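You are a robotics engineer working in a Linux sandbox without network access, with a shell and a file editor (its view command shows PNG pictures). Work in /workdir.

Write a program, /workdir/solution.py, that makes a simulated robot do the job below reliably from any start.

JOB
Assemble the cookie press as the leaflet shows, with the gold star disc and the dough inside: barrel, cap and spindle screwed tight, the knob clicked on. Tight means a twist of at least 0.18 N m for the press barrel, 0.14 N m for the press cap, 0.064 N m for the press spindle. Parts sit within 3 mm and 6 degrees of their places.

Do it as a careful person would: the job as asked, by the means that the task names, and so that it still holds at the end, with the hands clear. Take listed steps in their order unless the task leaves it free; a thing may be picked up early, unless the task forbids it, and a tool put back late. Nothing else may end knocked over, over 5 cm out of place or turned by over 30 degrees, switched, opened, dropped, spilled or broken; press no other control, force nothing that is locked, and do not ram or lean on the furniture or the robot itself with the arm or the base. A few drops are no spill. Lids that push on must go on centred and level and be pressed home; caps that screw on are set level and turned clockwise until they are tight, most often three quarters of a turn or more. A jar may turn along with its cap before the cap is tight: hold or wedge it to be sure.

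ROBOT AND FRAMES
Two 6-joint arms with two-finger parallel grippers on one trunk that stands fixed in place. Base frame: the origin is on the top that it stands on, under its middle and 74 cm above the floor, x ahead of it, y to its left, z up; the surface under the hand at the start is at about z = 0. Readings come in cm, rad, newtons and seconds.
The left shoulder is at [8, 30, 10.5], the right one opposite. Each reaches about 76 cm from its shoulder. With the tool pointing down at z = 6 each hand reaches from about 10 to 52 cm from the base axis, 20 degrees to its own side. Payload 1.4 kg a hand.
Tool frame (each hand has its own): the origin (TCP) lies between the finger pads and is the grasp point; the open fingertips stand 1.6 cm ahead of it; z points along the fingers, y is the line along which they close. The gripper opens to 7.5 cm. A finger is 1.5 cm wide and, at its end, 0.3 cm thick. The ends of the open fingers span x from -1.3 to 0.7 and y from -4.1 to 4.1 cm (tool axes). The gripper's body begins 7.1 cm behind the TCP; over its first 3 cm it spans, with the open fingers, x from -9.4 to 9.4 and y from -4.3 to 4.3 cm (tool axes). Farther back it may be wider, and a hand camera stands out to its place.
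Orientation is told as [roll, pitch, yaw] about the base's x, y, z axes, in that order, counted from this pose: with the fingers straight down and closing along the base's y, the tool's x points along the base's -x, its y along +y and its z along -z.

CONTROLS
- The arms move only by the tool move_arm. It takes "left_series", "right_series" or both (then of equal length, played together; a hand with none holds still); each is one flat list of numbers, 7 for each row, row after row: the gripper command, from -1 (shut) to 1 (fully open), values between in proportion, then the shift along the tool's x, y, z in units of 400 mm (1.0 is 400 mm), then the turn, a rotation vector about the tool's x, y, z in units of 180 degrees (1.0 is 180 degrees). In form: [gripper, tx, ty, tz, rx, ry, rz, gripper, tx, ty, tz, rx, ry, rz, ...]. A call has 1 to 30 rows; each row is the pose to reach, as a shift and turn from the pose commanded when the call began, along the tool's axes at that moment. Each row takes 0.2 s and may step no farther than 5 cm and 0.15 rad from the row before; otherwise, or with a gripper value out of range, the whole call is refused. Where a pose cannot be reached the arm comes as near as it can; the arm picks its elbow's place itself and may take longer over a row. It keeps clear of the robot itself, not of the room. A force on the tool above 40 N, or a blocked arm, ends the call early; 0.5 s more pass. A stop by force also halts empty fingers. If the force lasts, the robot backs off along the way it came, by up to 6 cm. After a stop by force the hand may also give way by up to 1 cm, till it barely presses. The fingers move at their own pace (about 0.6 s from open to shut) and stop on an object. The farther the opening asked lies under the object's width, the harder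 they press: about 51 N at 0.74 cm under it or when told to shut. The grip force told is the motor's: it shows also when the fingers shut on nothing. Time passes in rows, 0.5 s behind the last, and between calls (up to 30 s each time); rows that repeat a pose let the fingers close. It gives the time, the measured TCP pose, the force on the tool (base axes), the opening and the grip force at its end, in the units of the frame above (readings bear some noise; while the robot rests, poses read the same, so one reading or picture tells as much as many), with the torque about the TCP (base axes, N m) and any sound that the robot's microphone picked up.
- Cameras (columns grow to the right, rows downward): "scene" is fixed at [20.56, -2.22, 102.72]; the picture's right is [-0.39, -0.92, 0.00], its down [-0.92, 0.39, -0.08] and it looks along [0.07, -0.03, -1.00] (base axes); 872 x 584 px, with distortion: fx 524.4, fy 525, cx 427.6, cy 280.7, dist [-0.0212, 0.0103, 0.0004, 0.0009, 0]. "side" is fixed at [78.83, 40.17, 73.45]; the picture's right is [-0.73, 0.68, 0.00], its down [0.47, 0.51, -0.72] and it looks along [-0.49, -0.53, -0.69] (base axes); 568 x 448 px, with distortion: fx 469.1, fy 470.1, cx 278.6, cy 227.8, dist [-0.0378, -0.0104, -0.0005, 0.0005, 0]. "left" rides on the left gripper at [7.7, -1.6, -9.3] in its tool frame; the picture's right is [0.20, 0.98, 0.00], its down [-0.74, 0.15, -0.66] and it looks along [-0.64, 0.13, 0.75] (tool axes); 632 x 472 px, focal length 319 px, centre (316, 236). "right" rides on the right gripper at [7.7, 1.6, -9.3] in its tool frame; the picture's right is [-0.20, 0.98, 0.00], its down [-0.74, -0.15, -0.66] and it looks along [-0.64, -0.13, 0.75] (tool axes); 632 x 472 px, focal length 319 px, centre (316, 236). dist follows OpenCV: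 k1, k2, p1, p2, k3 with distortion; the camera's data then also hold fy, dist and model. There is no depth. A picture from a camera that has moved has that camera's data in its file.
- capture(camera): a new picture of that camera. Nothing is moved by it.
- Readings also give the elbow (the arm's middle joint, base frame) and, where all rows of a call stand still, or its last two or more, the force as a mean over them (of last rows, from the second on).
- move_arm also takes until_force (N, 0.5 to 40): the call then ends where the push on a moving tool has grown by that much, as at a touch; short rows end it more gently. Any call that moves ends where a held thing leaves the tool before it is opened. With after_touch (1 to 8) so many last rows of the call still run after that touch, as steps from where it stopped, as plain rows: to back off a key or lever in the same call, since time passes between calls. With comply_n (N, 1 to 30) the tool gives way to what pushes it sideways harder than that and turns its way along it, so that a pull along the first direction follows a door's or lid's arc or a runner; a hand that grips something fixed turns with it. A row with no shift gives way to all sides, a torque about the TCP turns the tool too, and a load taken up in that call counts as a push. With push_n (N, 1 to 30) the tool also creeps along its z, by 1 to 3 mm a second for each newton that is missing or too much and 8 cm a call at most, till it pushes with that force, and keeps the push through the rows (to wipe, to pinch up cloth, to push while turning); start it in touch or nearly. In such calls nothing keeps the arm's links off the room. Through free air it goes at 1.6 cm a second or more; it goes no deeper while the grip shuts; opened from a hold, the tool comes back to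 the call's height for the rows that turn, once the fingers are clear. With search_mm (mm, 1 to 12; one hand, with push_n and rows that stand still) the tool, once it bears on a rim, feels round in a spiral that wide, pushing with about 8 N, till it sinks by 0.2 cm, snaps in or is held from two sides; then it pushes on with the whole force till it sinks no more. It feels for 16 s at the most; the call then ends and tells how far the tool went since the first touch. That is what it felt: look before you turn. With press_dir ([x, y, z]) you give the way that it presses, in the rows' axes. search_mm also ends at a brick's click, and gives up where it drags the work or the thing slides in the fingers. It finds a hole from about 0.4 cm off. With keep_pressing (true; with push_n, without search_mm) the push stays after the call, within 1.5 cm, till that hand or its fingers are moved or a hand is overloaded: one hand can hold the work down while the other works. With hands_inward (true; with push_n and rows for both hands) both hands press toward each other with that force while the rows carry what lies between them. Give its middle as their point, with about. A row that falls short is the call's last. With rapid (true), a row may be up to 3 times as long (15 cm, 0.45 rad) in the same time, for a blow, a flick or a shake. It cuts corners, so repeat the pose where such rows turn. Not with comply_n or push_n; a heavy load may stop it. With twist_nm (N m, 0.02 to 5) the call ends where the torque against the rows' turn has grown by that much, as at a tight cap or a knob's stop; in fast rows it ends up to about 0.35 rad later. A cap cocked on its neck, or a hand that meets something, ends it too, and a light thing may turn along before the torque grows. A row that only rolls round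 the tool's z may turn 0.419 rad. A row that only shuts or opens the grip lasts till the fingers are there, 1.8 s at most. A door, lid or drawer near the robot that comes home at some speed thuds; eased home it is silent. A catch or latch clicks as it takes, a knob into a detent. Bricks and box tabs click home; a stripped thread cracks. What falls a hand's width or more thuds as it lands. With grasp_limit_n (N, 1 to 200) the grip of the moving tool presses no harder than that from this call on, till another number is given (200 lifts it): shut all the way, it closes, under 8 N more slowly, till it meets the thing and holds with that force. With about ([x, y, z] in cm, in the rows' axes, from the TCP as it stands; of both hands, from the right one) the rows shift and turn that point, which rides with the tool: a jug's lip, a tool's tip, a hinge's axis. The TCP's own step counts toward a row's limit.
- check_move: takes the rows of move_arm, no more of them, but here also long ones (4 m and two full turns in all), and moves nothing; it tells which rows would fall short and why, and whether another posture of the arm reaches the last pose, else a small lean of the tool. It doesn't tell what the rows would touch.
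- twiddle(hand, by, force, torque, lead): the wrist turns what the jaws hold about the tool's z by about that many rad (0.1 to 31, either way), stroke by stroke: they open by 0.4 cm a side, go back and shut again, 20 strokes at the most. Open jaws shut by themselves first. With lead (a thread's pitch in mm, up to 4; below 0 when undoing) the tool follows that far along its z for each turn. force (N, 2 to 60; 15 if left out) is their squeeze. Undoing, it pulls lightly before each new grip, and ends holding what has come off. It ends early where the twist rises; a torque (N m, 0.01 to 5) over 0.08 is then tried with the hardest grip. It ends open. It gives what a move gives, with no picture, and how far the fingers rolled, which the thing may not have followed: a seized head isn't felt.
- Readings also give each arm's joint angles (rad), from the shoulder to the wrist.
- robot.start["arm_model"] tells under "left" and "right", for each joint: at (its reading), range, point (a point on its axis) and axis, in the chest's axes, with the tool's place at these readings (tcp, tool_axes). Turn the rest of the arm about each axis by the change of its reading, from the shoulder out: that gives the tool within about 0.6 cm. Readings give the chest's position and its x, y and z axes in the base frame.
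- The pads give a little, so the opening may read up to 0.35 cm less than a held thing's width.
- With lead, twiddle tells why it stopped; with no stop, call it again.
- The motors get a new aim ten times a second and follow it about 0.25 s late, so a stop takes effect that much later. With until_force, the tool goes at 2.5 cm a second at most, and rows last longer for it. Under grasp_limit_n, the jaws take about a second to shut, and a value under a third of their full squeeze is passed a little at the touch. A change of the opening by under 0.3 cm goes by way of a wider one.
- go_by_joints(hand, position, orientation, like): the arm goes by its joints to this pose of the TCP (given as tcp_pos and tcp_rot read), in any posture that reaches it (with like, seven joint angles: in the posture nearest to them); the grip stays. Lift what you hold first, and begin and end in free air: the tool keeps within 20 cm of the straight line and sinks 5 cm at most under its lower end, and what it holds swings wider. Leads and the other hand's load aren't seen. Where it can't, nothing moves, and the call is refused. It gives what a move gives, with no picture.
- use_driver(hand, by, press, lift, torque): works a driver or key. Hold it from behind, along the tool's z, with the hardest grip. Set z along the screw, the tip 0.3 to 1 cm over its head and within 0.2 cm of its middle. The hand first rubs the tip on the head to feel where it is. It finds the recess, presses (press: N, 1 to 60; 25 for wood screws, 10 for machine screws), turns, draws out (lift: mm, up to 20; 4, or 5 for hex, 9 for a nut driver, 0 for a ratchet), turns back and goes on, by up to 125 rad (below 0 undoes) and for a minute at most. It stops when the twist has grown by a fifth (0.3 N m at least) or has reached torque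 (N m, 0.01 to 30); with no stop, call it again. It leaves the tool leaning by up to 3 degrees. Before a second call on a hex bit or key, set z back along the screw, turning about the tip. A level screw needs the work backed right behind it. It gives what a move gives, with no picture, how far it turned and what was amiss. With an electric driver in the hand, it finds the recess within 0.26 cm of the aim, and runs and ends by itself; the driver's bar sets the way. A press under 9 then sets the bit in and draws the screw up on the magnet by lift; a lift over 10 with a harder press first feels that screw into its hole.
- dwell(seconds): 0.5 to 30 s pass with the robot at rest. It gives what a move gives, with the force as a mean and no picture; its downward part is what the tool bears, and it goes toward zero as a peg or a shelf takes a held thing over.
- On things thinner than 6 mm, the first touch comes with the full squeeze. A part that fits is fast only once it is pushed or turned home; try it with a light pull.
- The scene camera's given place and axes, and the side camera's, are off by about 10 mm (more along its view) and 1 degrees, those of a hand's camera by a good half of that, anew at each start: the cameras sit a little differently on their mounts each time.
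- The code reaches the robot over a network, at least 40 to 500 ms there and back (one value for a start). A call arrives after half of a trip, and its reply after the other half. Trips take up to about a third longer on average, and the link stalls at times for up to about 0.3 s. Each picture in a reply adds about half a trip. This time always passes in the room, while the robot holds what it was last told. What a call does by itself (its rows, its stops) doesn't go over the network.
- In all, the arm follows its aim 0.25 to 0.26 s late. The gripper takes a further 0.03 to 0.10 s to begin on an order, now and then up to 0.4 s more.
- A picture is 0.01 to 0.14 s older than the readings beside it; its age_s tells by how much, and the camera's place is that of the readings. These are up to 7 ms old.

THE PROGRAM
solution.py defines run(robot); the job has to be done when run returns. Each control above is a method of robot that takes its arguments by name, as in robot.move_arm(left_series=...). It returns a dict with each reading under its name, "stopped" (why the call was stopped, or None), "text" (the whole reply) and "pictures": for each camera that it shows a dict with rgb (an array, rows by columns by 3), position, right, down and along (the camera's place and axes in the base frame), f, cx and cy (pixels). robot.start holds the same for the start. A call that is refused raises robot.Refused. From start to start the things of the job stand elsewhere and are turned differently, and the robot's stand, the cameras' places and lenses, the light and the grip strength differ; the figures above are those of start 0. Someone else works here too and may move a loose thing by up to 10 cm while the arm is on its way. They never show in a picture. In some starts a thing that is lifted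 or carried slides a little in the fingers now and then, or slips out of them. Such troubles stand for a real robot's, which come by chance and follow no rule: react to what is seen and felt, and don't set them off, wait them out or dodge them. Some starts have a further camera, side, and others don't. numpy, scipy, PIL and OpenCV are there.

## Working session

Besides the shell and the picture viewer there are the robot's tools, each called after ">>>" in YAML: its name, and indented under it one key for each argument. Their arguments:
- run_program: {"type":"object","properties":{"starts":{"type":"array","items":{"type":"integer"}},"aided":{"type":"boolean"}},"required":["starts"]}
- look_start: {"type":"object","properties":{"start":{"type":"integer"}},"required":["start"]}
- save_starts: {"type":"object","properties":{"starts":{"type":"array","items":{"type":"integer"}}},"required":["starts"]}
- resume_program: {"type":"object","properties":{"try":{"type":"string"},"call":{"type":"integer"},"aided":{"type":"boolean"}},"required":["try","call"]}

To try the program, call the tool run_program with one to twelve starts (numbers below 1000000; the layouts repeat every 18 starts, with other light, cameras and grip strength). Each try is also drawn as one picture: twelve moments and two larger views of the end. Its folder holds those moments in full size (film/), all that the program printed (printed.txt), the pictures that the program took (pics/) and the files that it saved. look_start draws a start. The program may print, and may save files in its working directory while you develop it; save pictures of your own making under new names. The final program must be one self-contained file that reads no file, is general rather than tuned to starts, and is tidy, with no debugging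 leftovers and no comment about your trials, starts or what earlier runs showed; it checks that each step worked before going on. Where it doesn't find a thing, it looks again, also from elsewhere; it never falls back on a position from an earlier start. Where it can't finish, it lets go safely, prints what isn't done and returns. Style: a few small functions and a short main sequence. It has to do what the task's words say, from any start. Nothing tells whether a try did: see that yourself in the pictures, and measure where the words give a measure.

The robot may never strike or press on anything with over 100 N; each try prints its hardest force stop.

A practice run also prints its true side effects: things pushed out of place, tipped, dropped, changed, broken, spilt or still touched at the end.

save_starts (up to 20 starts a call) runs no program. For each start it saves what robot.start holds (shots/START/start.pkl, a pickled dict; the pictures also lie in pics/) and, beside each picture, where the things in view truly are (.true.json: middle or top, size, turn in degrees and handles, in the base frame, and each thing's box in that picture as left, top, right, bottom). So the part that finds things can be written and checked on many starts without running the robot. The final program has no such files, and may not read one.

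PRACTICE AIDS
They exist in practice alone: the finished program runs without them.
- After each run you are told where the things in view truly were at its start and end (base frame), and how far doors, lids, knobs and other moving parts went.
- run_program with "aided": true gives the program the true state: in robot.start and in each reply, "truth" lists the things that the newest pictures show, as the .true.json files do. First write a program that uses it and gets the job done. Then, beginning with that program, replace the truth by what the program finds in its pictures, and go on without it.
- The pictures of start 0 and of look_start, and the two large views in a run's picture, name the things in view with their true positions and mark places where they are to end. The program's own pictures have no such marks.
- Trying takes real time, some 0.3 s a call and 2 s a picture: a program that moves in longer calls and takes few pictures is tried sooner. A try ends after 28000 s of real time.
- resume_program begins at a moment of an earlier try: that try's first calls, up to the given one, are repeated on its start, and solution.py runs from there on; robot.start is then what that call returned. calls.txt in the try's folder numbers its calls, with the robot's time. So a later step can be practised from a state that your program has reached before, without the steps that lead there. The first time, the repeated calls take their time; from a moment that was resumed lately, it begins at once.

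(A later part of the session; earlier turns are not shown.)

```bash
cd /workdir && wc -l src/*.py && ls runs | tail -20 && cat src/7_press.py
```

```text
  122 src/1_geometry.py
  213 src/2_shapes.py
  154 src/3_arm.py
  313 src/4_vision.py
  237 src/5_bench.py
  212 src/6_skills.py
  319 src/7_press.py
 1570 total
036_start21
036_start22
036_start23
036_start24
036_start25
036_start28
037_start18
037_start20
037_start21
037_start22
037_start23
037_start24
037_start25
037_start28
038_start18
038_start20
038_start21
038_start23
039_start20
039_start23


# ---------------------------------------------------------------- building the press

# In the leaflet's order: the heights of a part's underside in the press where it is let go, and where it belongs.
LEVELS = {"disc": (4.5, 1.2), "seal": (4.5, 1.57), "barrel": (2.9, 2), "dough": (7.5, 1.58), "piston": (11.95, 9.6),
          "cap": (12.75, 11.85), "spindle": (14.7, 13.1), "knob": (21.1, 20.5)}
TWISTS = {"barrel": .45, "cap": .35, "spindle": .18}  # well over what counts as tight
PITCHES = {"barrel": .3, "cap": .3, "spindle": .4}
FOOT_HOLD = Grasp(2.4, .8, 6, (70, 75, 80))
SITTING = np.array([.15, .15, .4, .05, .05, .01])


def offset(part, press):
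    """How far a part's underside is off the press's axis, at which level it is, and how far it tilts."""
    T = inv(press.world()) @ part.world()
    return norm(T[:2, 3]), T[2, 3], np.arccos(min(T[2, 2], 1))


def look_at_press(bench, part):
    """Views of the top of the press, from both hands where there is room."""
    press = bench.parts["foot"]
    mouth = apply(press.pose(), (press.height + .5) * Z)[0]
    for arm in bench.arms:
        if arm.parked():
            with contextlib.suppress(Trouble):
                bench.watch(arm, mouth, 1.2 if bench.other(arm).parked() else .5, (part, press))
    views = bench.look(*(arm for arm in bench.arms if not arm.parked()))
    for view in views:
        view.doubt *= 1 if view.camera is part.carrier else 5
    return views


def measure(bench, part):
    """Looks at a part that is held over the press, and gives its offset."""
    press, views = bench.parts["foot"], look_at_press(bench, part)
    press.put(bench.upright(press), STILL)
    if bench.refit(views, part, press) < .2:
        raise Trouble(f"I don't see the {part.name} at the press")
    note('measure', np.array(offset(part, press)))  # DEV
    truth(bench, 'foot', part.name)  # DEV
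    return offset(part, press)


def bring(bench, part, goal):
    """Carries a part over the goal, standing it up first where it needs another grip."""
    for _ in range(3):
        if (reached := carry(bench, part, [goal, *havens(bench, part)])) is goal:
            return
        set_down(bench, part, reached)
        bench.take_stock()
        bench.whim += .5
    raise Trouble(f"I can't bring the {part.name} to the press")


def insert(bench, part):
    """Fetches a part, lines it up over the press and lowers it in. A thin one is left to drop from the mouth."""
    press, level = bench.parts["foot"], LEVELS[part.name][0]
    bring(bench, part, Goal(press.pose() @ along(Z, level), press.height + 1.4 - level))
    arm, entry = part.carrier, max(level, press.height - .6)

    def tool(height):
        return press.pose() @ along(Z, height) @ inv(part.pose())

    measure(bench, part)
    for attempt in range(7):
        fingertips = apply(inv(part.pose()), FINGER * [1, 0, 1])[:, 2].min()
        arm.settle(tool(press.height + max(.45, .3 - fingertips * (level > press.height))), .08)
        if measure(bench, part)[0] < .08 + .02 * attempt:
            if level > press.height:
                return
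            lower(arm, tool(entry), 1)
            off, seen, _ = measure(bench, part)
            if seen < entry + .25 and (off < max(.15, press.height - seen - .15) or level < entry):
                return lower(arm, tool(level), 0) if level < entry else None
            arm.glide(along(Z, .8) @ arm.tcp(), .2)
    raise Trouble(f"the {part.name} does not go in")


def high_side(views, press, name):
    """The direction in which a thin part that hangs askew in the foot sticks up."""
    poses = press.pose() @ AROUND[::2] @ pose([-.4, 0, 2.2], .55 * Y)
    paint = [sum(view.paint(Part(name, T), [press]) for view in views) for T in poses]
    merit = [sum(view.merit(Part(name, T), [press], blur=2) for view in views) for T in poses]  # DEV
    note('cocked', -poses[np.argmax(paint), :2, 0], -poses[np.argmax(merit), :2, 0], max(merit))  # DEV
    return -unit(poses[np.argmax(paint), :3, 0] * [1, 1, 0])


def poke(bench, name, side):
    """Presses the high side of a thin part down into the foot, with shut fingers."""
    press = bench.parts["foot"]
    poses = pose(1.4 * side) @ press.pose() @ along(Z, press.height + 2.6) @ AROUND @ DOWN
    costs = [bench.cost(arm, poses, 0) - 6 * poses[:, :3, 0] @ side for arm in bench.arms]
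    _, arm, _, T = cheapest(Plan(cost.min(), arm, None, poses[cost.argmin()]) for arm, cost in zip(bench.arms, costs))
    if arm:
        arm.grip(0, 20)
        bench.travel(arm, arm.solve(T))
        arm.settle(T)
        for force in 6, 12, 18:
            lower(arm, along(Z, LEVELS[name][1] - press.height - .3) @ T, force)
            arm.glide(T)
            truth(bench, 'foot', name)  # DEV


def check_seat(bench, name, level):
    """Looks whether the part sits in the press, about at this level. If so, it counts as a piece of the press."""
    part, press = bench.parts.setdefault(name, Part(name)), bench.parts["foot"]
    bench.lost.add(name)
    press.add(name, level)
    try:
        views = look_at_press(bench, part)
        bench.park()
        views += bench.look(bench.fixed[0])
        bench.refit(views, press)
    finally:
        press.remove(name)
    part.put(press.pose() @ along(Z, level), SITTING)
    adjust(views, [part, press])
    off, seen, tilt = offset(part, press)
    note('seat', name, np.array([off, seen, tilt]), np.array([view.merit(part, [press]) for view in views]))  # DEV
    truth(bench, 'foot', part.name)  # DEV
    if max(view.merit(part, [press]) for view in views) < {"disc": .85, "seal": .6}.get(name, .3):
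        if part.perch():
            poke(bench, name, high_side(views, press, name))
        raise Trouble(f"I don't see the {name} in the press")
    start, seat = LEVELS[name]
    if off > .45 or tilt > .1 or not seat - .35 < seen < (start if name in TWISTS else seat) + .35:
        raise Trouble(f"the {name} does not sit right")
    bench.lost.remove(name)
    del bench.parts[name]
    press.add(name, level if abs(seen - level) < .35 else seen)


def plan_stroke(bench, press, name):
    """The arm, and the longest run of tool poses round a piece of the press that it can follow."""
    grasp, plans = GRASPS[name][0], []
    for arm, lean in itertools.product(bench.arms, range(0, 70, 10)):
        tool = along(Z, press.levels[name]) @ tools(grasp, lean)
        cost = grasp_costs(bench, arm, press, press.pose(), tool, grasp.width, [bench.other(arm)])
        good = np.tile((cost < 3) & (arm.solve(press.pose() @ tool)[:, 3] < HIGHEST[3] - .1), 2)
        for first in np.flatnonzero(good[:len(tool)]):
            if (count := np.argmin(np.r_[good[first:], False])) > 4:
                plans.append(Plan(lean / 8 - count, arm, grasp, np.roll(tool, -first, 0)[:count]))
    if not plans:
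        raise Trouble(f"there is no room to work at the {name}")
    return cheapest(plans)


def stroke(bench, press, plan, steps, push, **stop):
    """Grips anew and turns by up to so many of the plan's steps, pushing along the press. Tells if it got through."""
    arm, axis = plan.arm, -press.pose()[:3, 2]
    arm.grip(gape(plan.grasp.width))
    reached = norm(unpose(inv(arm.tcp()) @ press.pose() @ plan.tool)[:, 3:], axis=1).argmin()
    arm.move(arm.rows(press.pose() @ plan.tool[reached::-1]))
    bench.refit(bench.look(arm), press)
    arm.settle(press.pose() @ plan.tool[0], .2)
    arm.grip(0, 200 if stop else 40)
    if not -.45 < arm.read("width") - plan.grasp.width < .2:
        raise Trouble("the fingers missed the part to be turned")
    angles = np.arange(0, np.pi / 18 * min(steps, len(plan.tool) - 1), .025 if stop else .087)
    poses = press.pose() @ about(Z, -angles) @ plan.tool[0]
    arm.move(arm.rows(poses[[0, 0, 0]], np.outer([.3, .6, 1], push * axis)))
    through = arm.play(arm.rows(poses, push * axis, hum=0 if stop else 1.3), **stop)
    if not through and "torque grew" not in bench.link.reading["text"]:
        raise Trouble("the turning hand was stopped")
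    note('stroke', -arm.read("wrist_torque") @ axis, 'F', arm.read("wrist_force"), 'off', arm.tcp()[:3, 3] - poses[-1, :3, 3], 'turned', norm(unpose(inv(poses[0]) @ arm.tcp())[3:]), 'w', arm.read("width"))  # DEV
    arm.move(arm.rows(arm.tcp()[None]))
    truth(bench, 'foot', *list(press.levels)[-2:])  # DEV
    return through


def run_down(bench, name):
    """Screws a piece down its thread, pushing so that the press stays put on the table."""
    press, seat = bench.parts["foot"], LEVELS[name][1]
    plan = plan_stroke(bench, press, name)
    close_on(bench, press, plan._replace(tool=plan.tool[0]), 20)
    first, sink = press.levels[name], PITCHES[name] / len(AROUND)
    steps = round((first - seat) / sink) + 1
    for done in range(0, steps, len(plan.tool) - 1):
        press.add(name, first - done * sink)
        stroke(bench, press, plan._replace(tool=along(Z, -done * sink) @ plan.tool), steps - done, 12)
    let_go(plan.arm)


def plan_tightening(bench, press, name):
    """A hold on the foot for one hand, a short stroke for the other, and the moves that tip the press on its edge.

    Standing upright, it leaves no room for both hands."""
    grasp, plans = GRASPS[name][0], [(NO_PLAN, None, None)]
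    tool = along(Z, LEVELS[name][1]) @ np.array([tools(grasp, lean) for lean in (0, 10, 20, 30)])
    holds = np.concatenate([tools(FOOT_HOLD, lean) for lean in FOOT_HOLD.leans])
    runs = (np.arange(len(AROUND))[:, None] + np.arange(7)) % len(AROUND)
    for (arm, helper), angle in itertools.product(itertools.permutations(bench.arms), (.26, .38)):
        away = unit((press.pose() - helper.foot)[:3, 3] * [1, 1, 0])
        edge = press.pose()[:3, 3] + press.radius * away
        tip = pose(edge, np.outer(np.linspace(0, angle, 8), np.cross(Z, away))) @ pose(-edge)
        tipped = tip[-1] @ press.pose()
        holding = grasp_costs(bench, helper, press, tipped, holds, FOOT_HOLD.width, [arm]) + angle * press.height / 3
        upright = bench.cost(arm, press.pose() @ tool, gape(grasp.width), (press, helper))
        for i in best(holding, 24)[::2]:
            with helper.supposed_at(tipped @ holds[i]):
                cost = np.maximum(upright, bench.cost(arm, tipped @ tool, gape(grasp.width), [press]))
            cost = holding[i] + cost[:, runs].max(2) + norm(tool[..., :2, 2], axis=2)
            lean, first = np.unravel_index(cost.argmin(), cost.shape)
            plans.append((Plan(cost.min(), helper, FOOT_HOLD, holds[i]), Plan(0, arm, grasp, tool[lean, runs[first]]), tip))
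    return min(plans, key=lambda plan: plan[0].cost)


def tighten(bench, name):
    """One hand holds the press while the other turns a piece till it is tight."""
    press = bench.parts["foot"]
    hold, plan, tip = plan_tightening(bench, press, name)
    if not hold.arm:
        raise Trouble("there is no room for both hands at the press")
    close_on(bench, press, plan._replace(tool=plan.tool[0]), 30)
    plan.arm.move(plan.arm.rows(tip @ plan.arm.tcp(), -1.5 * Z))
    press.put(tip[-1] @ press.pose(), LOOSE / 5)
    try:
        close_on(bench, press, hold, 200)
        if all(stroke(bench, press, plan, 6, 2, twist_nm=TWISTS[name]) for _ in range(12)):
            raise Trouble(f"the {name} does not get tight")
    finally:
        plan.arm.grip(0, 30)
        if hold.arm.opening == 0:
            let_go(hold.arm)
        bench.travel(hold.arm, PARK)
        plan.arm.move(plan.arm.rows(inv(tip) @ plan.arm.tcp(), -1.5 * Z))
        press.put(inv(tip[-1]) @ press.pose(), STILL)
        let_go(plan.arm)


def press_down(arm):
    """Presses down what the hand holds, ever harder, till it is heard to snap on."""
    T = arm.tcp()
    for force in 7, 13, 20:
        if "snap" not in arm.link.heard:
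            arm.move(arm.rows(np.array([T] * 6), -force * Z))
            note('press', force, arm.read('wrist_force'), arm.tcp()[:3, 3] - T[:3, 3])  # DEV
    arm.glide(arm.tcp())


def click_on(bench):
    """Takes a fresh grip on the knob, which has righted itself on the spindle, and presses it on."""
    press = bench.parts["foot"]
    plan = plan_stroke(bench, press, "knob")
    close_on(bench, press, plan._replace(tool=RNG.choice(plan.tool[2:-2])), SQUEEZE["knob"])
    press_down(plan.arm)
    let_go(plan.arm)
    bench.park()
    if "snap" not in bench.link.heard:
        raise Trouble("I did not hear the knob click on")


def mount(bench, name):
    """Adds a part to the press, or goes on with that from where it got to."""
    press, (start, seat) = bench.parts["foot"], LEVELS[name]
    press.put(bench.upright(press), STILL)
    if name not in press.levels:
        part = bench.parts[name]
        if part.carrier or name not in bench.lost and offset(part, press)[0] > 2:
            bench.link.heard = ""
            insert(bench, part)
            if name == "knob":
                press_down(part.carrier)
            let_go(part.carrier)
        check_seat(bench, name, start if name in TWISTS else seat)
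    if name in TWISTS and press.levels[name] > seat:
        save(bench, name + '_on')  # DEV
        run_down(bench, name)
        check_seat(bench, name, seat)
    if press.levels[name] > seat:
        raise Trouble(f"the {name} is not all the way down")
    if name in TWISTS:
        save(bench, name + '_down')  # DEV
        tighten(bench, name)
    if name == "knob" and "snap" not in bench.link.heard:
        click_on(bench)


def persist(bench, name):
    """Does the step for this part, taking stock first, and anew after each mishap. Tells whether it worked."""
    for attempt in range(5):
        bench.whim = .1 + .7 * attempt
        try:
            free_hands(bench)
            bench.take_stock()
            save(bench, name + str(attempt))  # DEV
            if "foot" in bench.lost:
                raise Trouble("I can't find the foot ring")
            put_handy(bench, bench.parts["foot"]) if name == "foot" else mount(bench, name)
            return True
        except Trouble as trouble:
            print(f"At the {name}: {trouble}.")
            note('TROUBLE', name, trouble)  # DEV
    return False


def give_up(bench):
    """Puts down what is held, and gets the hands clear."""
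    with contextlib.suppress(Trouble):
        free_hands(bench)
        bench.park()
        for part in [arm.held for arm in bench.arms if arm.held]:
            put_handy(bench, part)
    with contextlib.suppress(Trouble):
        bench.park()


def run(robot):
    bench, steps = Bench(robot), ["foot", *LEVELS]
    try:
        bench.survey()
    except Trouble as trouble:
        return print(f"Nothing is done: {trouble}.")
    while steps and persist(bench, steps[0]):
        steps.pop(0)
    if steps:
        give_up(bench)
    print("Not done: " + ", ".join(steps) if steps else "The cookie press is assembled.")
```

```bash
cd /workdir && cat src/6_skills.py
```

```text
# ---------------------------------------------------------------- handling parts

# Where the pads meet a part, how far ahead of the TCP that is, how wide it is there, and how far the tool may lean.
Grasp = namedtuple("Grasp", "height depth width leans")
Plan = namedtuple("Plan", "cost arm grasp tool")
Goal = namedtuple("Goal", "pose rise")  # where a part is to be let go, and from how far above it is lowered
NO_PLAN = Plan(np.inf, None, None, None)
FROM_ABOVE, FROM_ASIDE, FROM_BELOW = (0, 15, -15, 25, -30, 35, 50, -50), (65, -65, 80, -80, 95, -95), (145, 180, -145)
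GRASPS = {"foot": [Grasp(2.4, .75, 6, FROM_ABOVE)],
          "disc": [Grasp(.17, 1.3, 4.86, (0, 10, 20)), Grasp(.3, 1.55, 4.86, (0, 10, -10))],
          "seal": [Grasp(.2, 1.3, 4.88, (0, 10, 20)), Grasp(.3, 1.55, 4.88, (0, 10, -10))],
          "barrel": [Grasp(9.7, .2, 4.94, FROM_ABOVE + FROM_ASIDE), Grasp(6.5, .3, 4.94, FROM_ASIDE + (125,))],
          "dough": [Grasp(7.1, .7, 3.7, FROM_ABOVE + FROM_ASIDE), Grasp(4, .5, 3.7, FROM_ASIDE)],
          "piston": [Grasp(2.55, .95, 1.58, FROM_ABOVE), Grasp(.7, 1.15, 4.2, FROM_ABOVE + FROM_ASIDE + FROM_BELOW)],
          "cap": [Grasp(1, .9, 5.9, FROM_ABOVE + FROM_ASIDE + FROM_BELOW), Grasp(2.5, 1.1, 2.4, FROM_ABOVE)],
          "spindle": [Grasp(6.5, .85, 2.33, FROM_ABOVE + FROM_ASIDE), Grasp(3.8, 1.1, 1, FROM_ASIDE)],
          "knob": [Grasp(1.7, .85, 3.72, FROM_ABOVE + FROM_ASIDE + FROM_BELOW)]}
SQUEEZE = {"foot": 30, "disc": 15, "seal": 15, "barrel": 35, "dough": 12, "piston": 25, "cap": 30, "spindle": 35,
           "knob": 40}
AROUND = about(Z, -np.arange(36) * np.pi / 18)  # clockwise, seen from above
BACK = along(Z, -4.5)


def cheapest(plans):
    return min([NO_PLAN, *plans], key=lambda plan: plan.cost)


def turns(part):
    """The turns that leave a part as it is."""
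    return np.r_[AROUND, AROUND @ pose(part.height * Z, np.pi * X)] if part.name == "dough" else AROUND


def tools(grasp, lean, sides=AROUND):
    """Poses of the tool on all sides of a part, in the part's frame."""
    return sides @ along(Z, grasp.height) @ about(Y, -np.radians(lean)) @ DOWN @ along(Z, -grasp.depth)


def gape(width):
    return min(width + 1.8, 7.5)


def grasp_costs(bench, arm, part, place, tool, width, ignored=()):
    """What it costs to come to the part at this place with the tool so, or to leave it there."""
    hand = np.vstack([points for _, points in hull(width + .5, arm.mirror[0])[:7]])
    if part.gap(apply(part.world() @ tool[0], hand)).min() < 0:
        return np.full(len(tool), np.inf)
    poses = np.array([place @ tool, arm.ease(place @ tool @ BACK)])
    cost = bench.cost(arm, poses, gape(width), (part, *ignored)).mean(0)
    return np.maximum(cost, bench.cost(arm, poses[0], width, [part])) if part.carrier else cost


def setting_costs(bench, arm, part, goal, tool, width):
    """What it costs to lower the part onto the goal with the tool so, and to let go."""
    tool = goal.pose @ tool
    poses = np.array([tool, along(Z, goal.rise) @ tool, arm.ease(tool @ BACK)])
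    return bench.cost(arm, poses, width + .8, (part, bench.other(arm))).max(0)


def plan_fetch(bench, part, goals):
    """The best way for a free hand to take a part such that it can set it on a goal, the earliest possible."""
    ways = []
    for arm, (rank, grasp) in itertools.product(bench.arms, enumerate(GRASPS[part.name])):
        for lean in () if arm.held else grasp.leans:
            tool = tools(grasp, lean, turns(part))
            cost = grasp_costs(bench, arm, part, part.world(), tool, grasp.width)
            cost += bench.whim * (RNG.random() + RNG.random(len(tool)))
            if cost.min() < np.inf:
                ways.append(Plan(cost.min() + rank + abs(lean) / 50, arm, grasp, tool[cost.argmin()]))
    for goal in goals:
        costs = [setting_costs(bench, way.arm, part, goal, turns(part) @ way.tool, way.grasp.width).min() if goal else 0
                 for way in ways]
        if (plan := cheapest(way._replace(cost=way.cost + c) for way, c in zip(ways, costs) if c < 4)).arm:
            note('plan', part.name, 'goal', [g is goal for g in goals].index(True), 'of', len(goals), plan.cost)  # DEV
            return plan
    return NO_PLAN


def close_on(bench, part, plan, force):
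    """Brings the hand to a part, looks at it from close by, and closes the fingers on it."""
    arm = plan.arm
    arm.grip(gape(plan.grasp.width))
    bench.travel(arm, arm.solve(arm.ease(part.world() @ plan.tool @ BACK)))
    if bench.refit(bench.look(arm), part) < .3:
        bench.lost |= set() if part.carrier else {part.name}
        raise Trouble(f"the {part.name} is not where I saw it")
    T = part.world() @ plan.tool
    arm.glide(T @ along(Z, -3))
    arm.settle(T)
    if norm((arm.tcp() - T)[:3, 3]) > .6:
        raise Trouble(f"the hand does not get to the {part.name}")
    if bench.room(part.centre()[None], []) < .6:  # what lies flat is taken with the fingertips on the table
        arm.move(arm.rows(along(Z, -np.linspace(0, .4, 6)) @ T, -Z))
    arm.grip(0, force)
    if not -.45 < arm.read("width") - plan.grasp.width < .2:
        raise Trouble(f"the fingers missed the {part.name}")


def pick_up(bench, part, plan):
    """Takes a part from where it rests, or from the other hand."""
    arm, giver = plan.arm, part.carrier
    close_on(bench, part, plan, SQUEEZE[part.name])
    height = apply(plan.tool, plan.grasp.depth * Z)[0, 2]
    held = inv(arm.tcp()) @ part.world() @ along(Z, height)
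    held = aligned(along(Y, -held[1, 3]) @ held, unit(held[:3, 2] * [1, 0, 1]))
    part.put(held @ along(Z, -height), HELD, arm)
    arm.held = part
    if giver:
        giver.held = None
        let_go(giver)
        bench.travel(giver, PARK)
    else:
        arm.glide(along(Z, 2) @ arm.tcp())
    if bench.refit(bench.look(arm), part) < .25 or arm.read("width") < plan.grasp.width - .8:
        raise Trouble(f"the {part.name} does not sit in the fingers")


def let_go(arm):
    """Opens the fingers a little and draws them back."""
    if arm.held:
        arm.held.put(arm.held.world(), LOOSE)
    arm.held = None
    arm.grip(min(arm.read("width") + 1.1, 7.5))
    arm.bias = np.clip(arm.bias, -.005, .005)
    arm.glide(arm.tcp() @ BACK)


def offer(bench, part, goals):
    """Holds a part out to the other hand. Gives a plan by which that takes it in a grip that suits a goal."""
    arm = part.carrier
    height, heading, slope, roll = grid([18, 24], [-.7, 0, .7], [1.57, 1.1], [-1.57, -.8, 0, .8, 1.57])
    poses = along(Z, height) @ pose(27 * X) @ about(Z, heading + arm.mirror[0] * np.pi / 2) @ about(Y, -slope)
    poses = poses @ DOWN @ about(Z, roll)
    cost = bench.cost(arm, poses, 7.5) + RNG.uniform(0, .3, len(poses)) + abs(heading) / 2 + height / 30
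    for wanted, T in itertools.product([goals[:3], [None]], poses[best(cost, 15)]):
        with arm.supposed_at(T):
            plan = plan_fetch(bench, part, wanted)
        if plan.arm:
            bench.travel(arm, arm.solve(T))
            bench.refit(bench.look(arm), part)
            return plan
    return NO_PLAN


def carry(bench, part, goals):
    """Takes a part and carries it over the first goal that it can. Gives that goal."""
    for _ in range(4):
        for goal in goals if (arm := part.carrier) else ():
            cost = setting_costs(bench, arm, part, goal, turns(part) @ inv(part.pose()), arm.read("width"))
            if cost.min() < np.inf:
                turn = turns(part)[np.argmin(cost + bench.whim / 2 * RNG.random(len(cost)))]
                part.put(part.pose() @ inv(turn), HELD, arm)
                bench.travel(arm, arm.solve(along(Z, goal.rise) @ goal.pose @ inv(part.pose())))
                return goal
        plan = offer(bench, part, goals) if arm else plan_fetch(bench, part, [*goals, None])
        if not plan.arm:
            break
        pick_up(bench, part, plan)
    raise Trouble(f"I find no way to handle the {part.name}")


def lower(arm, T, force):
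    """Lowers the tool to T, ends with a light push, and relaxes where it has got to."""
    drop = max(arm.tcp()[2, 3] - T[2, 3], 0)
    heights = drop * (1 - np.linspace(0, 1, 8 + int(3 * drop)) ** 2)
    push = np.outer(np.r_[0 * heights, np.ones(4)], -force * Z)
    arm.move(arm.rows(along(Z, np.r_[heights, np.zeros(4)]) @ T, push))
    if force:
        arm.glide(arm.tcp())


def set_down(bench, part, haven):
    """Puts down a part that is held above a haven."""
    arm = part.carrier
    bench.refit(bench.look(arm), part)
    lower(arm, along(Z, -.3) @ haven.pose @ inv(part.pose()), 3)
    let_go(arm)
    part.put(bench.upright(part) if haven.pose[2, 2] > .5 else part.pose(), STILL)
    if bench.refit(bench.look(arm), part) < .3:
        bench.lost.add(part.name)
        raise Trouble(f"the {part.name} does not rest where I put it")


def havens(bench, part):
    """Goals at which a part can be put down: upright or, at need, a long one lying and a squat one on its edge."""
    spots = bench.free_spots(part, part.radius) * (part.name != "spindle")
    if part.height > 4:
        lying = about(Z, [-.7, .7]) @ about(Y, np.radians(TILTS[part.name][0][1])) @ pose(-part.middle)
        spots += [spot @ along(Z, -part.lowest(T)) @ T for spot in bench.free_spots(part, part.size)[:3] for T in lying]
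    elif spots and part.name != "knob":
        spots.extend(spots[0] @ AROUND[::6] @ pose(part.radius / 2 * Z, np.pi / 6 * Y))
    return [Goal(along(Z, .3) @ spot, 1.7) for spot in spots]


def put_handy(bench, part):
    """Stands a part where both hands can work at it."""
    set_down(bench, part, carry(bench, part, havens(bench, part)))


def free_hands(bench):
    """After a mishap: notes what has slipped out, and gets the hands clear of what they were at."""
    bench.link.do("dwell", seconds=1)
    for arm in bench.arms:
        if arm.held:
            arm.grip(0, SQUEEZE[arm.held.name])
        if arm.held and arm.read("width") < .5:
            bench.lost.add(arm.held.name)
            arm.held.put(arm.held.world(), LOOSE)
            arm.held = None
        if arm.opening == 0 and not arm.held and arm.read("width") > .5:
            let_go(arm)
```

```bash
cd /workdir && cat src/5_bench.py
```

```text
# ---------------------------------------------------------------- knowing the bench

# Postures of the right arm, high over the bench and unlike each other, from which its camera looks around.
OUTLOOKS = np.array([[.1, -.1, -.1, 0, .5, 1.1], [.15, -.9, .4, -.2, .4, .7], [.1, 0, 0, -.3, .7, -1.2],
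                     [.5, .4, -.9, .1, .1, -1.9], [1, .1, -.4, .1, -.3, -.7], [1.4, .3, -.4, .1, -.6, 1.6],
                     [1.3, -.2, .2, -.7, -.7, 1.6], [.3, -.2, .2, -.8, .6, 1.9]])
MARGINS = [.4, .8, .1, .1, .4, .4, .6, 1, 1.5, 2, 2, .3]  # around each of the arm's pieces, and around its load
TABLE_END = 42.5                                          # from the board's middle to the wall
STILL = np.array([.3, .3, .05, .004, .004, .05])
HELD = np.array([.4, .04, .4, .02, .15, .02])


class Bench:
    """Where everything is, and how the arms get about between it."""

    def __init__(self, robot):
        self.link, self.board = Link(robot), Board()
        self.arms = [Arm(self.link, "right"), Arm(self.link, "left")]
        self.fixed = []
        for name in ("scene", "side"):
            if name in robot.start["pictures"]:
                self.fixed.append(Thing(told_pose(robot.start["pictures"][name]), np.repeat([1.3, .017], 3)))
                self.fixed[-1].name = name
        self.parts, self.lost, self.fittings = {name: Part(name) for name in TILTS}, set(TILTS), []
        self.whim = .1  # how much chance there is in the choice of a grasp

    def other(self, arm):
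        return self.arms[arm is self.arms[0]]

    def look(self, *cameras):
        self.link.do("dwell", seconds=.5)
        views = []
        for camera in cameras:
            picture = self.link.robot.capture(camera=camera.name)["pictures"][camera.name]
            if camera in self.arms and camera.mount is None:
                camera.mount = inv(camera.read_pose()) @ told_pose(picture)
            views.append(View(picture, camera, self.arms))
        return views

    def survey(self):
        """Lifts the arms clear and looks all around."""
        for arm in self.arms:
            arm.renew_aim()
            x, y, _ = chain(arm.aim)[-1][:3, 3]
            arm.move(route([arm.aim, *joint_angles(pose([(x, y, 14), (x, y, 18)], [0 * Y, -.2 * Y]) @ DOWN), PARK]))
        views = self.look(*self.fixed)
        for arm in self.arms:
            for q in OUTLOOKS * arm.mirror:
                arm.move(route([arm.aim, (arm.aim + q) / 2 - [0, .05, .1, 0, 0, 0], q]))
                views += self.look(arm)
            arm.move(route([arm.aim, PARK]))
        self.learn(views)

    def learn(self, views):
        """Finds the errors of arms and cameras, and the parts."""
        self.fixed[0].wood = np.float32([150, 110, 75])
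        views = calibrate(views, self.board, landmarks(views, self.board))
        self.seek(views, anyhow=False)
        things = [self.board, *self.obstacles(), *(Fingers(pose(), FIXED, arm) for arm in self.arms)]
        adjust(views, things, self.fixed + self.arms, widths=(3, 2, 1.5, 1, 1, 1))
        note('learned', len(views), np.array([np.mean([v.agreement(t, things) for t in self.obstacles() if v.shows(t) > .9] + [v.agreement(self.board, things)]) for v in views]))  # DEV
        self.fittings = [Part(name, self.board.pose() @ pose([x, y, BOARD[2]])) for name, x, y in FITTINGS]

    def seek(self, views, anyhow=True):
        """Looks for the lost parts in the first view, resting anyhow or only in their usual ways."""
        for name in sorted(self.lost, key=list(TILTS).index):
            part, known = self.parts[name], [p for n, p in self.parts.items() if n not in self.lost]
            merit, guess = max((find(part, views, self.board, known, perch, anyhow)
                                for perch in {part.perch(), part.perch() * (not anyhow)}), key=lambda f: f[0])
            note('seek', name, merit, guess.centre(), guess.pose()[:3, 2])  # DEV
            if merit > (.68 if name in ("spindle", "knob") else .48):
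                part.put(guess.pose(), guess.doubt)
                self.lost.remove(name)

    def park(self):
        """Takes the arms out of the way, first the one that has less far to go."""
        first, second = sorted(self.arms, key=lambda arm: norm(arm.joints() - PARK))
        with contextlib.suppress(Trouble):
            self.travel(first, PARK)
        self.travel(second, PARK)
        self.travel(first, PARK)

    def take_stock(self):
        """Checks where the parts are, and looks for those that have moved."""
        self.park()
        for arm in self.arms:
            arm.renew_aim()
        views = self.look(*self.fixed)
        for name, part in self.parts.items():
            if not part.carrier and views[0].shows(part) > .7 and self.refit(views, copy.copy(part)) < .35:
                self.lost.add(name)
        for outlooks in OUTLOOKS[3:5], OUTLOOKS[:2]:
            if self.lost:
                for arm in self.arms:
                    for q in outlooks * arm.mirror:
                        if not arm.held and self.clearance(arm, q[None], 7.5) > 2:
                            self.travel(arm, q)
                            views += self.look(arm)
                    self.travel(arm, PARK)
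                self.seek(views)
        for first in range(1, len(views)):
            self.seek(views[first:] + views[:first])

    def refit(self, views, *parts):
        """Corrects the poses of parts that are about where they were thought to be. Gives the least certainty."""
        before, others = [part.pose() for part in parts], [p for n, p in self.parts.items() if n not in self.lost]
        others = [other for other in others if other.name not in [part.name for part in parts]] + list(parts)
        fits = []
        for breadth in 0, .5, 1, 3:
            for view in views:
                view.error = np.zeros(6)
            for part, T in zip(parts, before):
                own = part.carrier in [view.camera for view in views]
                aslant = part.carrier or self.board.at_rim(part) or .1 < norm(T[:2, 2]) < .95
                part.put(T, HELD if own else LOOSE / 5 if aslant else STILL, part.carrier)
                if breadth:
                    search(views, [part], part, np.diag(breadth * part.doubt), others, 150)
            adjust(views, parts, others=others)
            fits.append((np.mean([view.agreement(part, others) for view in views for part in parts]) - .02 * breadth,
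                         min(certainty(part, views, others) for part in parts), [part.pose() for part in parts]))
            shifted = max(norm(part.error[:3]) for part in parts) > .17
            if max(fit[0] for fit in fits) > (.4 if breadth == 1 else .63 if shifted else .5):
                break
        note('fits', np.array([fit[:2] for fit in fits]).ravel(), level=1 + (views[0].camera in self.fixed))  # DEV
        _, merit, after = max(fits, key=lambda fit: fit[0] + fit[1] / 2)
        for part, T, S in zip(parts, before, after):
            part.put(aligned(pose(S[:3, 3] - T[:3, 3]) @ T, S[:3, 2]), part.doubt, part.carrier)
        return merit

    def upright(self, part):
        """The pose in which the part would stand where it is."""
        return pose([*part.pose()[:2, 3], BOARD[2] * (self.board.beyond(part.centre())[0] < 0)])

    def room(self, points, obstacles):
        """How far the points are from table, board, wall, leaflet, camera pole and the obstacles."""
        x, y, z = np.moveaxis(apply(inv(self.board.pose()), points), -1, 0)
        room = np.min([z, np.maximum(self.board.beyond(points), z - BOARD[2]), y + TABLE_END,
                       .8 * (BOARD[0] + 1.5 - x) + .45 * z, norm(points[..., :2], axis=-1) - 5.5], 0)
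        for thing in obstacles:
            near = norm(points - thing.centre(), axis=-1) < thing.size + 8
            if near.any():
                room[near] = np.minimum(room[near], thing.gap(points[near]))
        return room

    def obstacles(self, *ignored):
        return [part for part in (*self.parts.values(), *self.fittings)
                if part not in ignored and part.name not in self.lost]

    def clearance(self, arm, q, opening, ignored=()):
        """How much room the arm has to spare in each of these postures."""
        other, frames, pieces = self.other(arm), arm.frames(q), arm.pieces(q, opening)
        if arm.held and arm.held not in ignored:
            pieces.append(apply(frames[5] @ arm.held.pose(), arm.held.skin()))
        obstacles = self.obstacles(arm.held, *ignored) + ([] if other in ignored else other.lumps())
        room = self.room(np.hstack(pieces), obstacles)
        room -= np.repeat(MARGINS[:len(pieces)], [piece.shape[1] for piece in pieces])
        hand = np.hstack(pieces[:8] + pieces[11:])
        own = [(inv(frames[0]) @ frames[4])[:, 0, 3] - .5]  # over the first joint's axis, the wrist would flip
        for frame, length, radius in (frames[0] @ along(X, -1.5), 10.5, 6.5), (frames[1], 26.4, 5.5):
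            p = apply(inv(frame), hand)
            own.append(norm(p - np.clip(p * Z, -length, 0), axis=2).min(1) - radius)
        return np.min([room.min(1), *own], 0)

    def cost(self, arm, poses, opening, ignored=()):
        """How awkward each tool pose is: infinite where it is out of reach or too close to something."""
        q, room = arm.solve(poses), np.zeros(poses.shape[:-2])
        if (reached := slack(q) > 0).any():
            room[reached] = self.clearance(arm, q[reached], opening, ignored)
        return np.where(room > 0, 2 * np.exp(-abs(room) / .8) + 5 * np.exp(-abs(slack(q)) / .07), np.inf)

    def travel(self, arm, *goals):
        """Takes the arm to the first of these sets of joint angles to which there is a way."""
        if goals and abs(goals[0] - arm.joints()).max() < .025:
            return
        for goal in goals:
            if way := self.way(arm, goal):
                return arm.move(route([arm.aim, *way + arm.bias]))
        raise Trouble(f"the {arm.name} arm has no clear way")

    def way(self, arm, goal):
        """The corners of the shortest clear way to these joint angles that it finds, if any."""
        ends, opening = np.array([arm.joints(), np.clip(goal, LOWEST, HIGHEST)]), arm.read("width")
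        spots, spare = arm.tcp(ends)[:, None, :3, 3], self.clearance(arm, ends, opening)[:, None]

        def stops(q):
            raised = arm.solve(along(Z, np.array([0, 3, 7, 12, 18])) @ arm.tcp(q))
            tucked = q + (PARK - q) * [0, 1, 1, 1, 1, 0] * np.c_[[.25, .6, 1]]
            found = np.r_[raised[raised[:, 2] > LOWEST[2]], tucked, np.r_[tucked, tucked] + RNG.normal(0, .25, (6, 6))]
            return map(tuple, [*np.clip(found, LOWEST, HIGHEST), PARK])

        @functools.cache
        def width(a, b):
            """The least room on the way from a to b, apart from what the two ends force on it."""
            q = route(np.array([a, b]), 2, .15)
            room = self.clearance(arm, q, opening)
            return room[room < (spare + .3 * norm(arm.tcp(q)[:, :3, 3] - spots, axis=2)).min(0) - .2].min(initial=9)

        ways = sorted(itertools.product([tuple(ends[0])], stops(ends[0]), stops(ends[1]), [tuple(ends[1])]),
                      key=lambda way: norm(np.diff(way, axis=0) * [3, 3, 3, 2, 2, 1], axis=1).sum())
        for wanted, way in itertools.product((2.5, 1, min(.2, spare.min() - .1)), ways):
            if all(width(way[i], way[i + 1]) > wanted for i in (0, 2, 1)):
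                return way[1:]

    def watch(self, arm, point, wanted, ignored=()):
        """Brings the hand's camera to look down at a point at about the wanted slope, across the other hand's view."""
        other = self.other(arm)
        bearing, slope, away, roll, aside = RNG.uniform([0, .15, 18, 0, -.5], [6.3, 1.4, 35, 6.3, .5], (30000, 5)).T
        rays = pose(point) @ about(Z, bearing) @ about(Y, slope + np.pi / 2)
        poses = rays @ along(Z, -away) @ about(Z, roll) @ about(X, -.25) @ about(Y, aside) @ inv(arm.eye())
        across = abs(np.cross(rays[:, :3, 2], unit(point - (other.tcp() @ other.eye())[:3, 3]))[:, 2])
        q = arm.solve(poses)
        wish = away / 12 + abs(aside) - 2 * across * (wanted < 1) + 2 * abs(slope - wanted) + norm(q - PARK, axis=1) / 4
        goals, obstacles = [], self.obstacles(*ignored) + other.lumps()
        batches = np.array_split(best(np.where(slack(q) > .1, wish, np.inf), 5000), 25)
        for margin, few in itertools.product((1.3, .4), batches):
            if len(goals) < 8:
                few = few[self.room(apply(rays[few], np.outer(-np.arange(5, 19), Z)), obstacles).min(1) > margin + .2]
                goals.extend(q[few][self.clearance(arm, q[few], 7.5) > margin] if len(few) else [])
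        self.travel(arm, *goals[::len(goals) // 10 + 1])
        if arm.opening < 7.5:
            arm.grip(7.5)

    def free_spots(self, part, span):
        """Upright poses for the part on the bare table or board, handy for both arms, the best first."""
        spots = grid(np.arange(15, 40), np.arange(-20, 21), [5]).T
        rim = self.board.beyond(spots)
        space = np.min([thing.gap(spots - 2.5 * Z) - thing.height / 4 for thing in self.obstacles(part)], 0)
        cost = 6 * np.exp((span - space) / 3.5) + norm((spots[:, :2] - [24, -3]) / [8, 8], axis=1) ** 2
        cost += sum(np.exp(10 - norm(spots - arm.foot[:3, 3], axis=1) / 2.3) for arm in self.arms)
        cost[(abs(rim) < span + 1.5) | (space < span)] = np.inf
        spots[:, 2], found = BOARD[2] * (rim < 0), []
        while len(found) < 5 and cost.min() < np.inf:
            found.append(pose(spots[cost.argmin()]))
            cost[norm(spots - found[-1][:3, 3], axis=1) < 5] = np.inf
        return found
```

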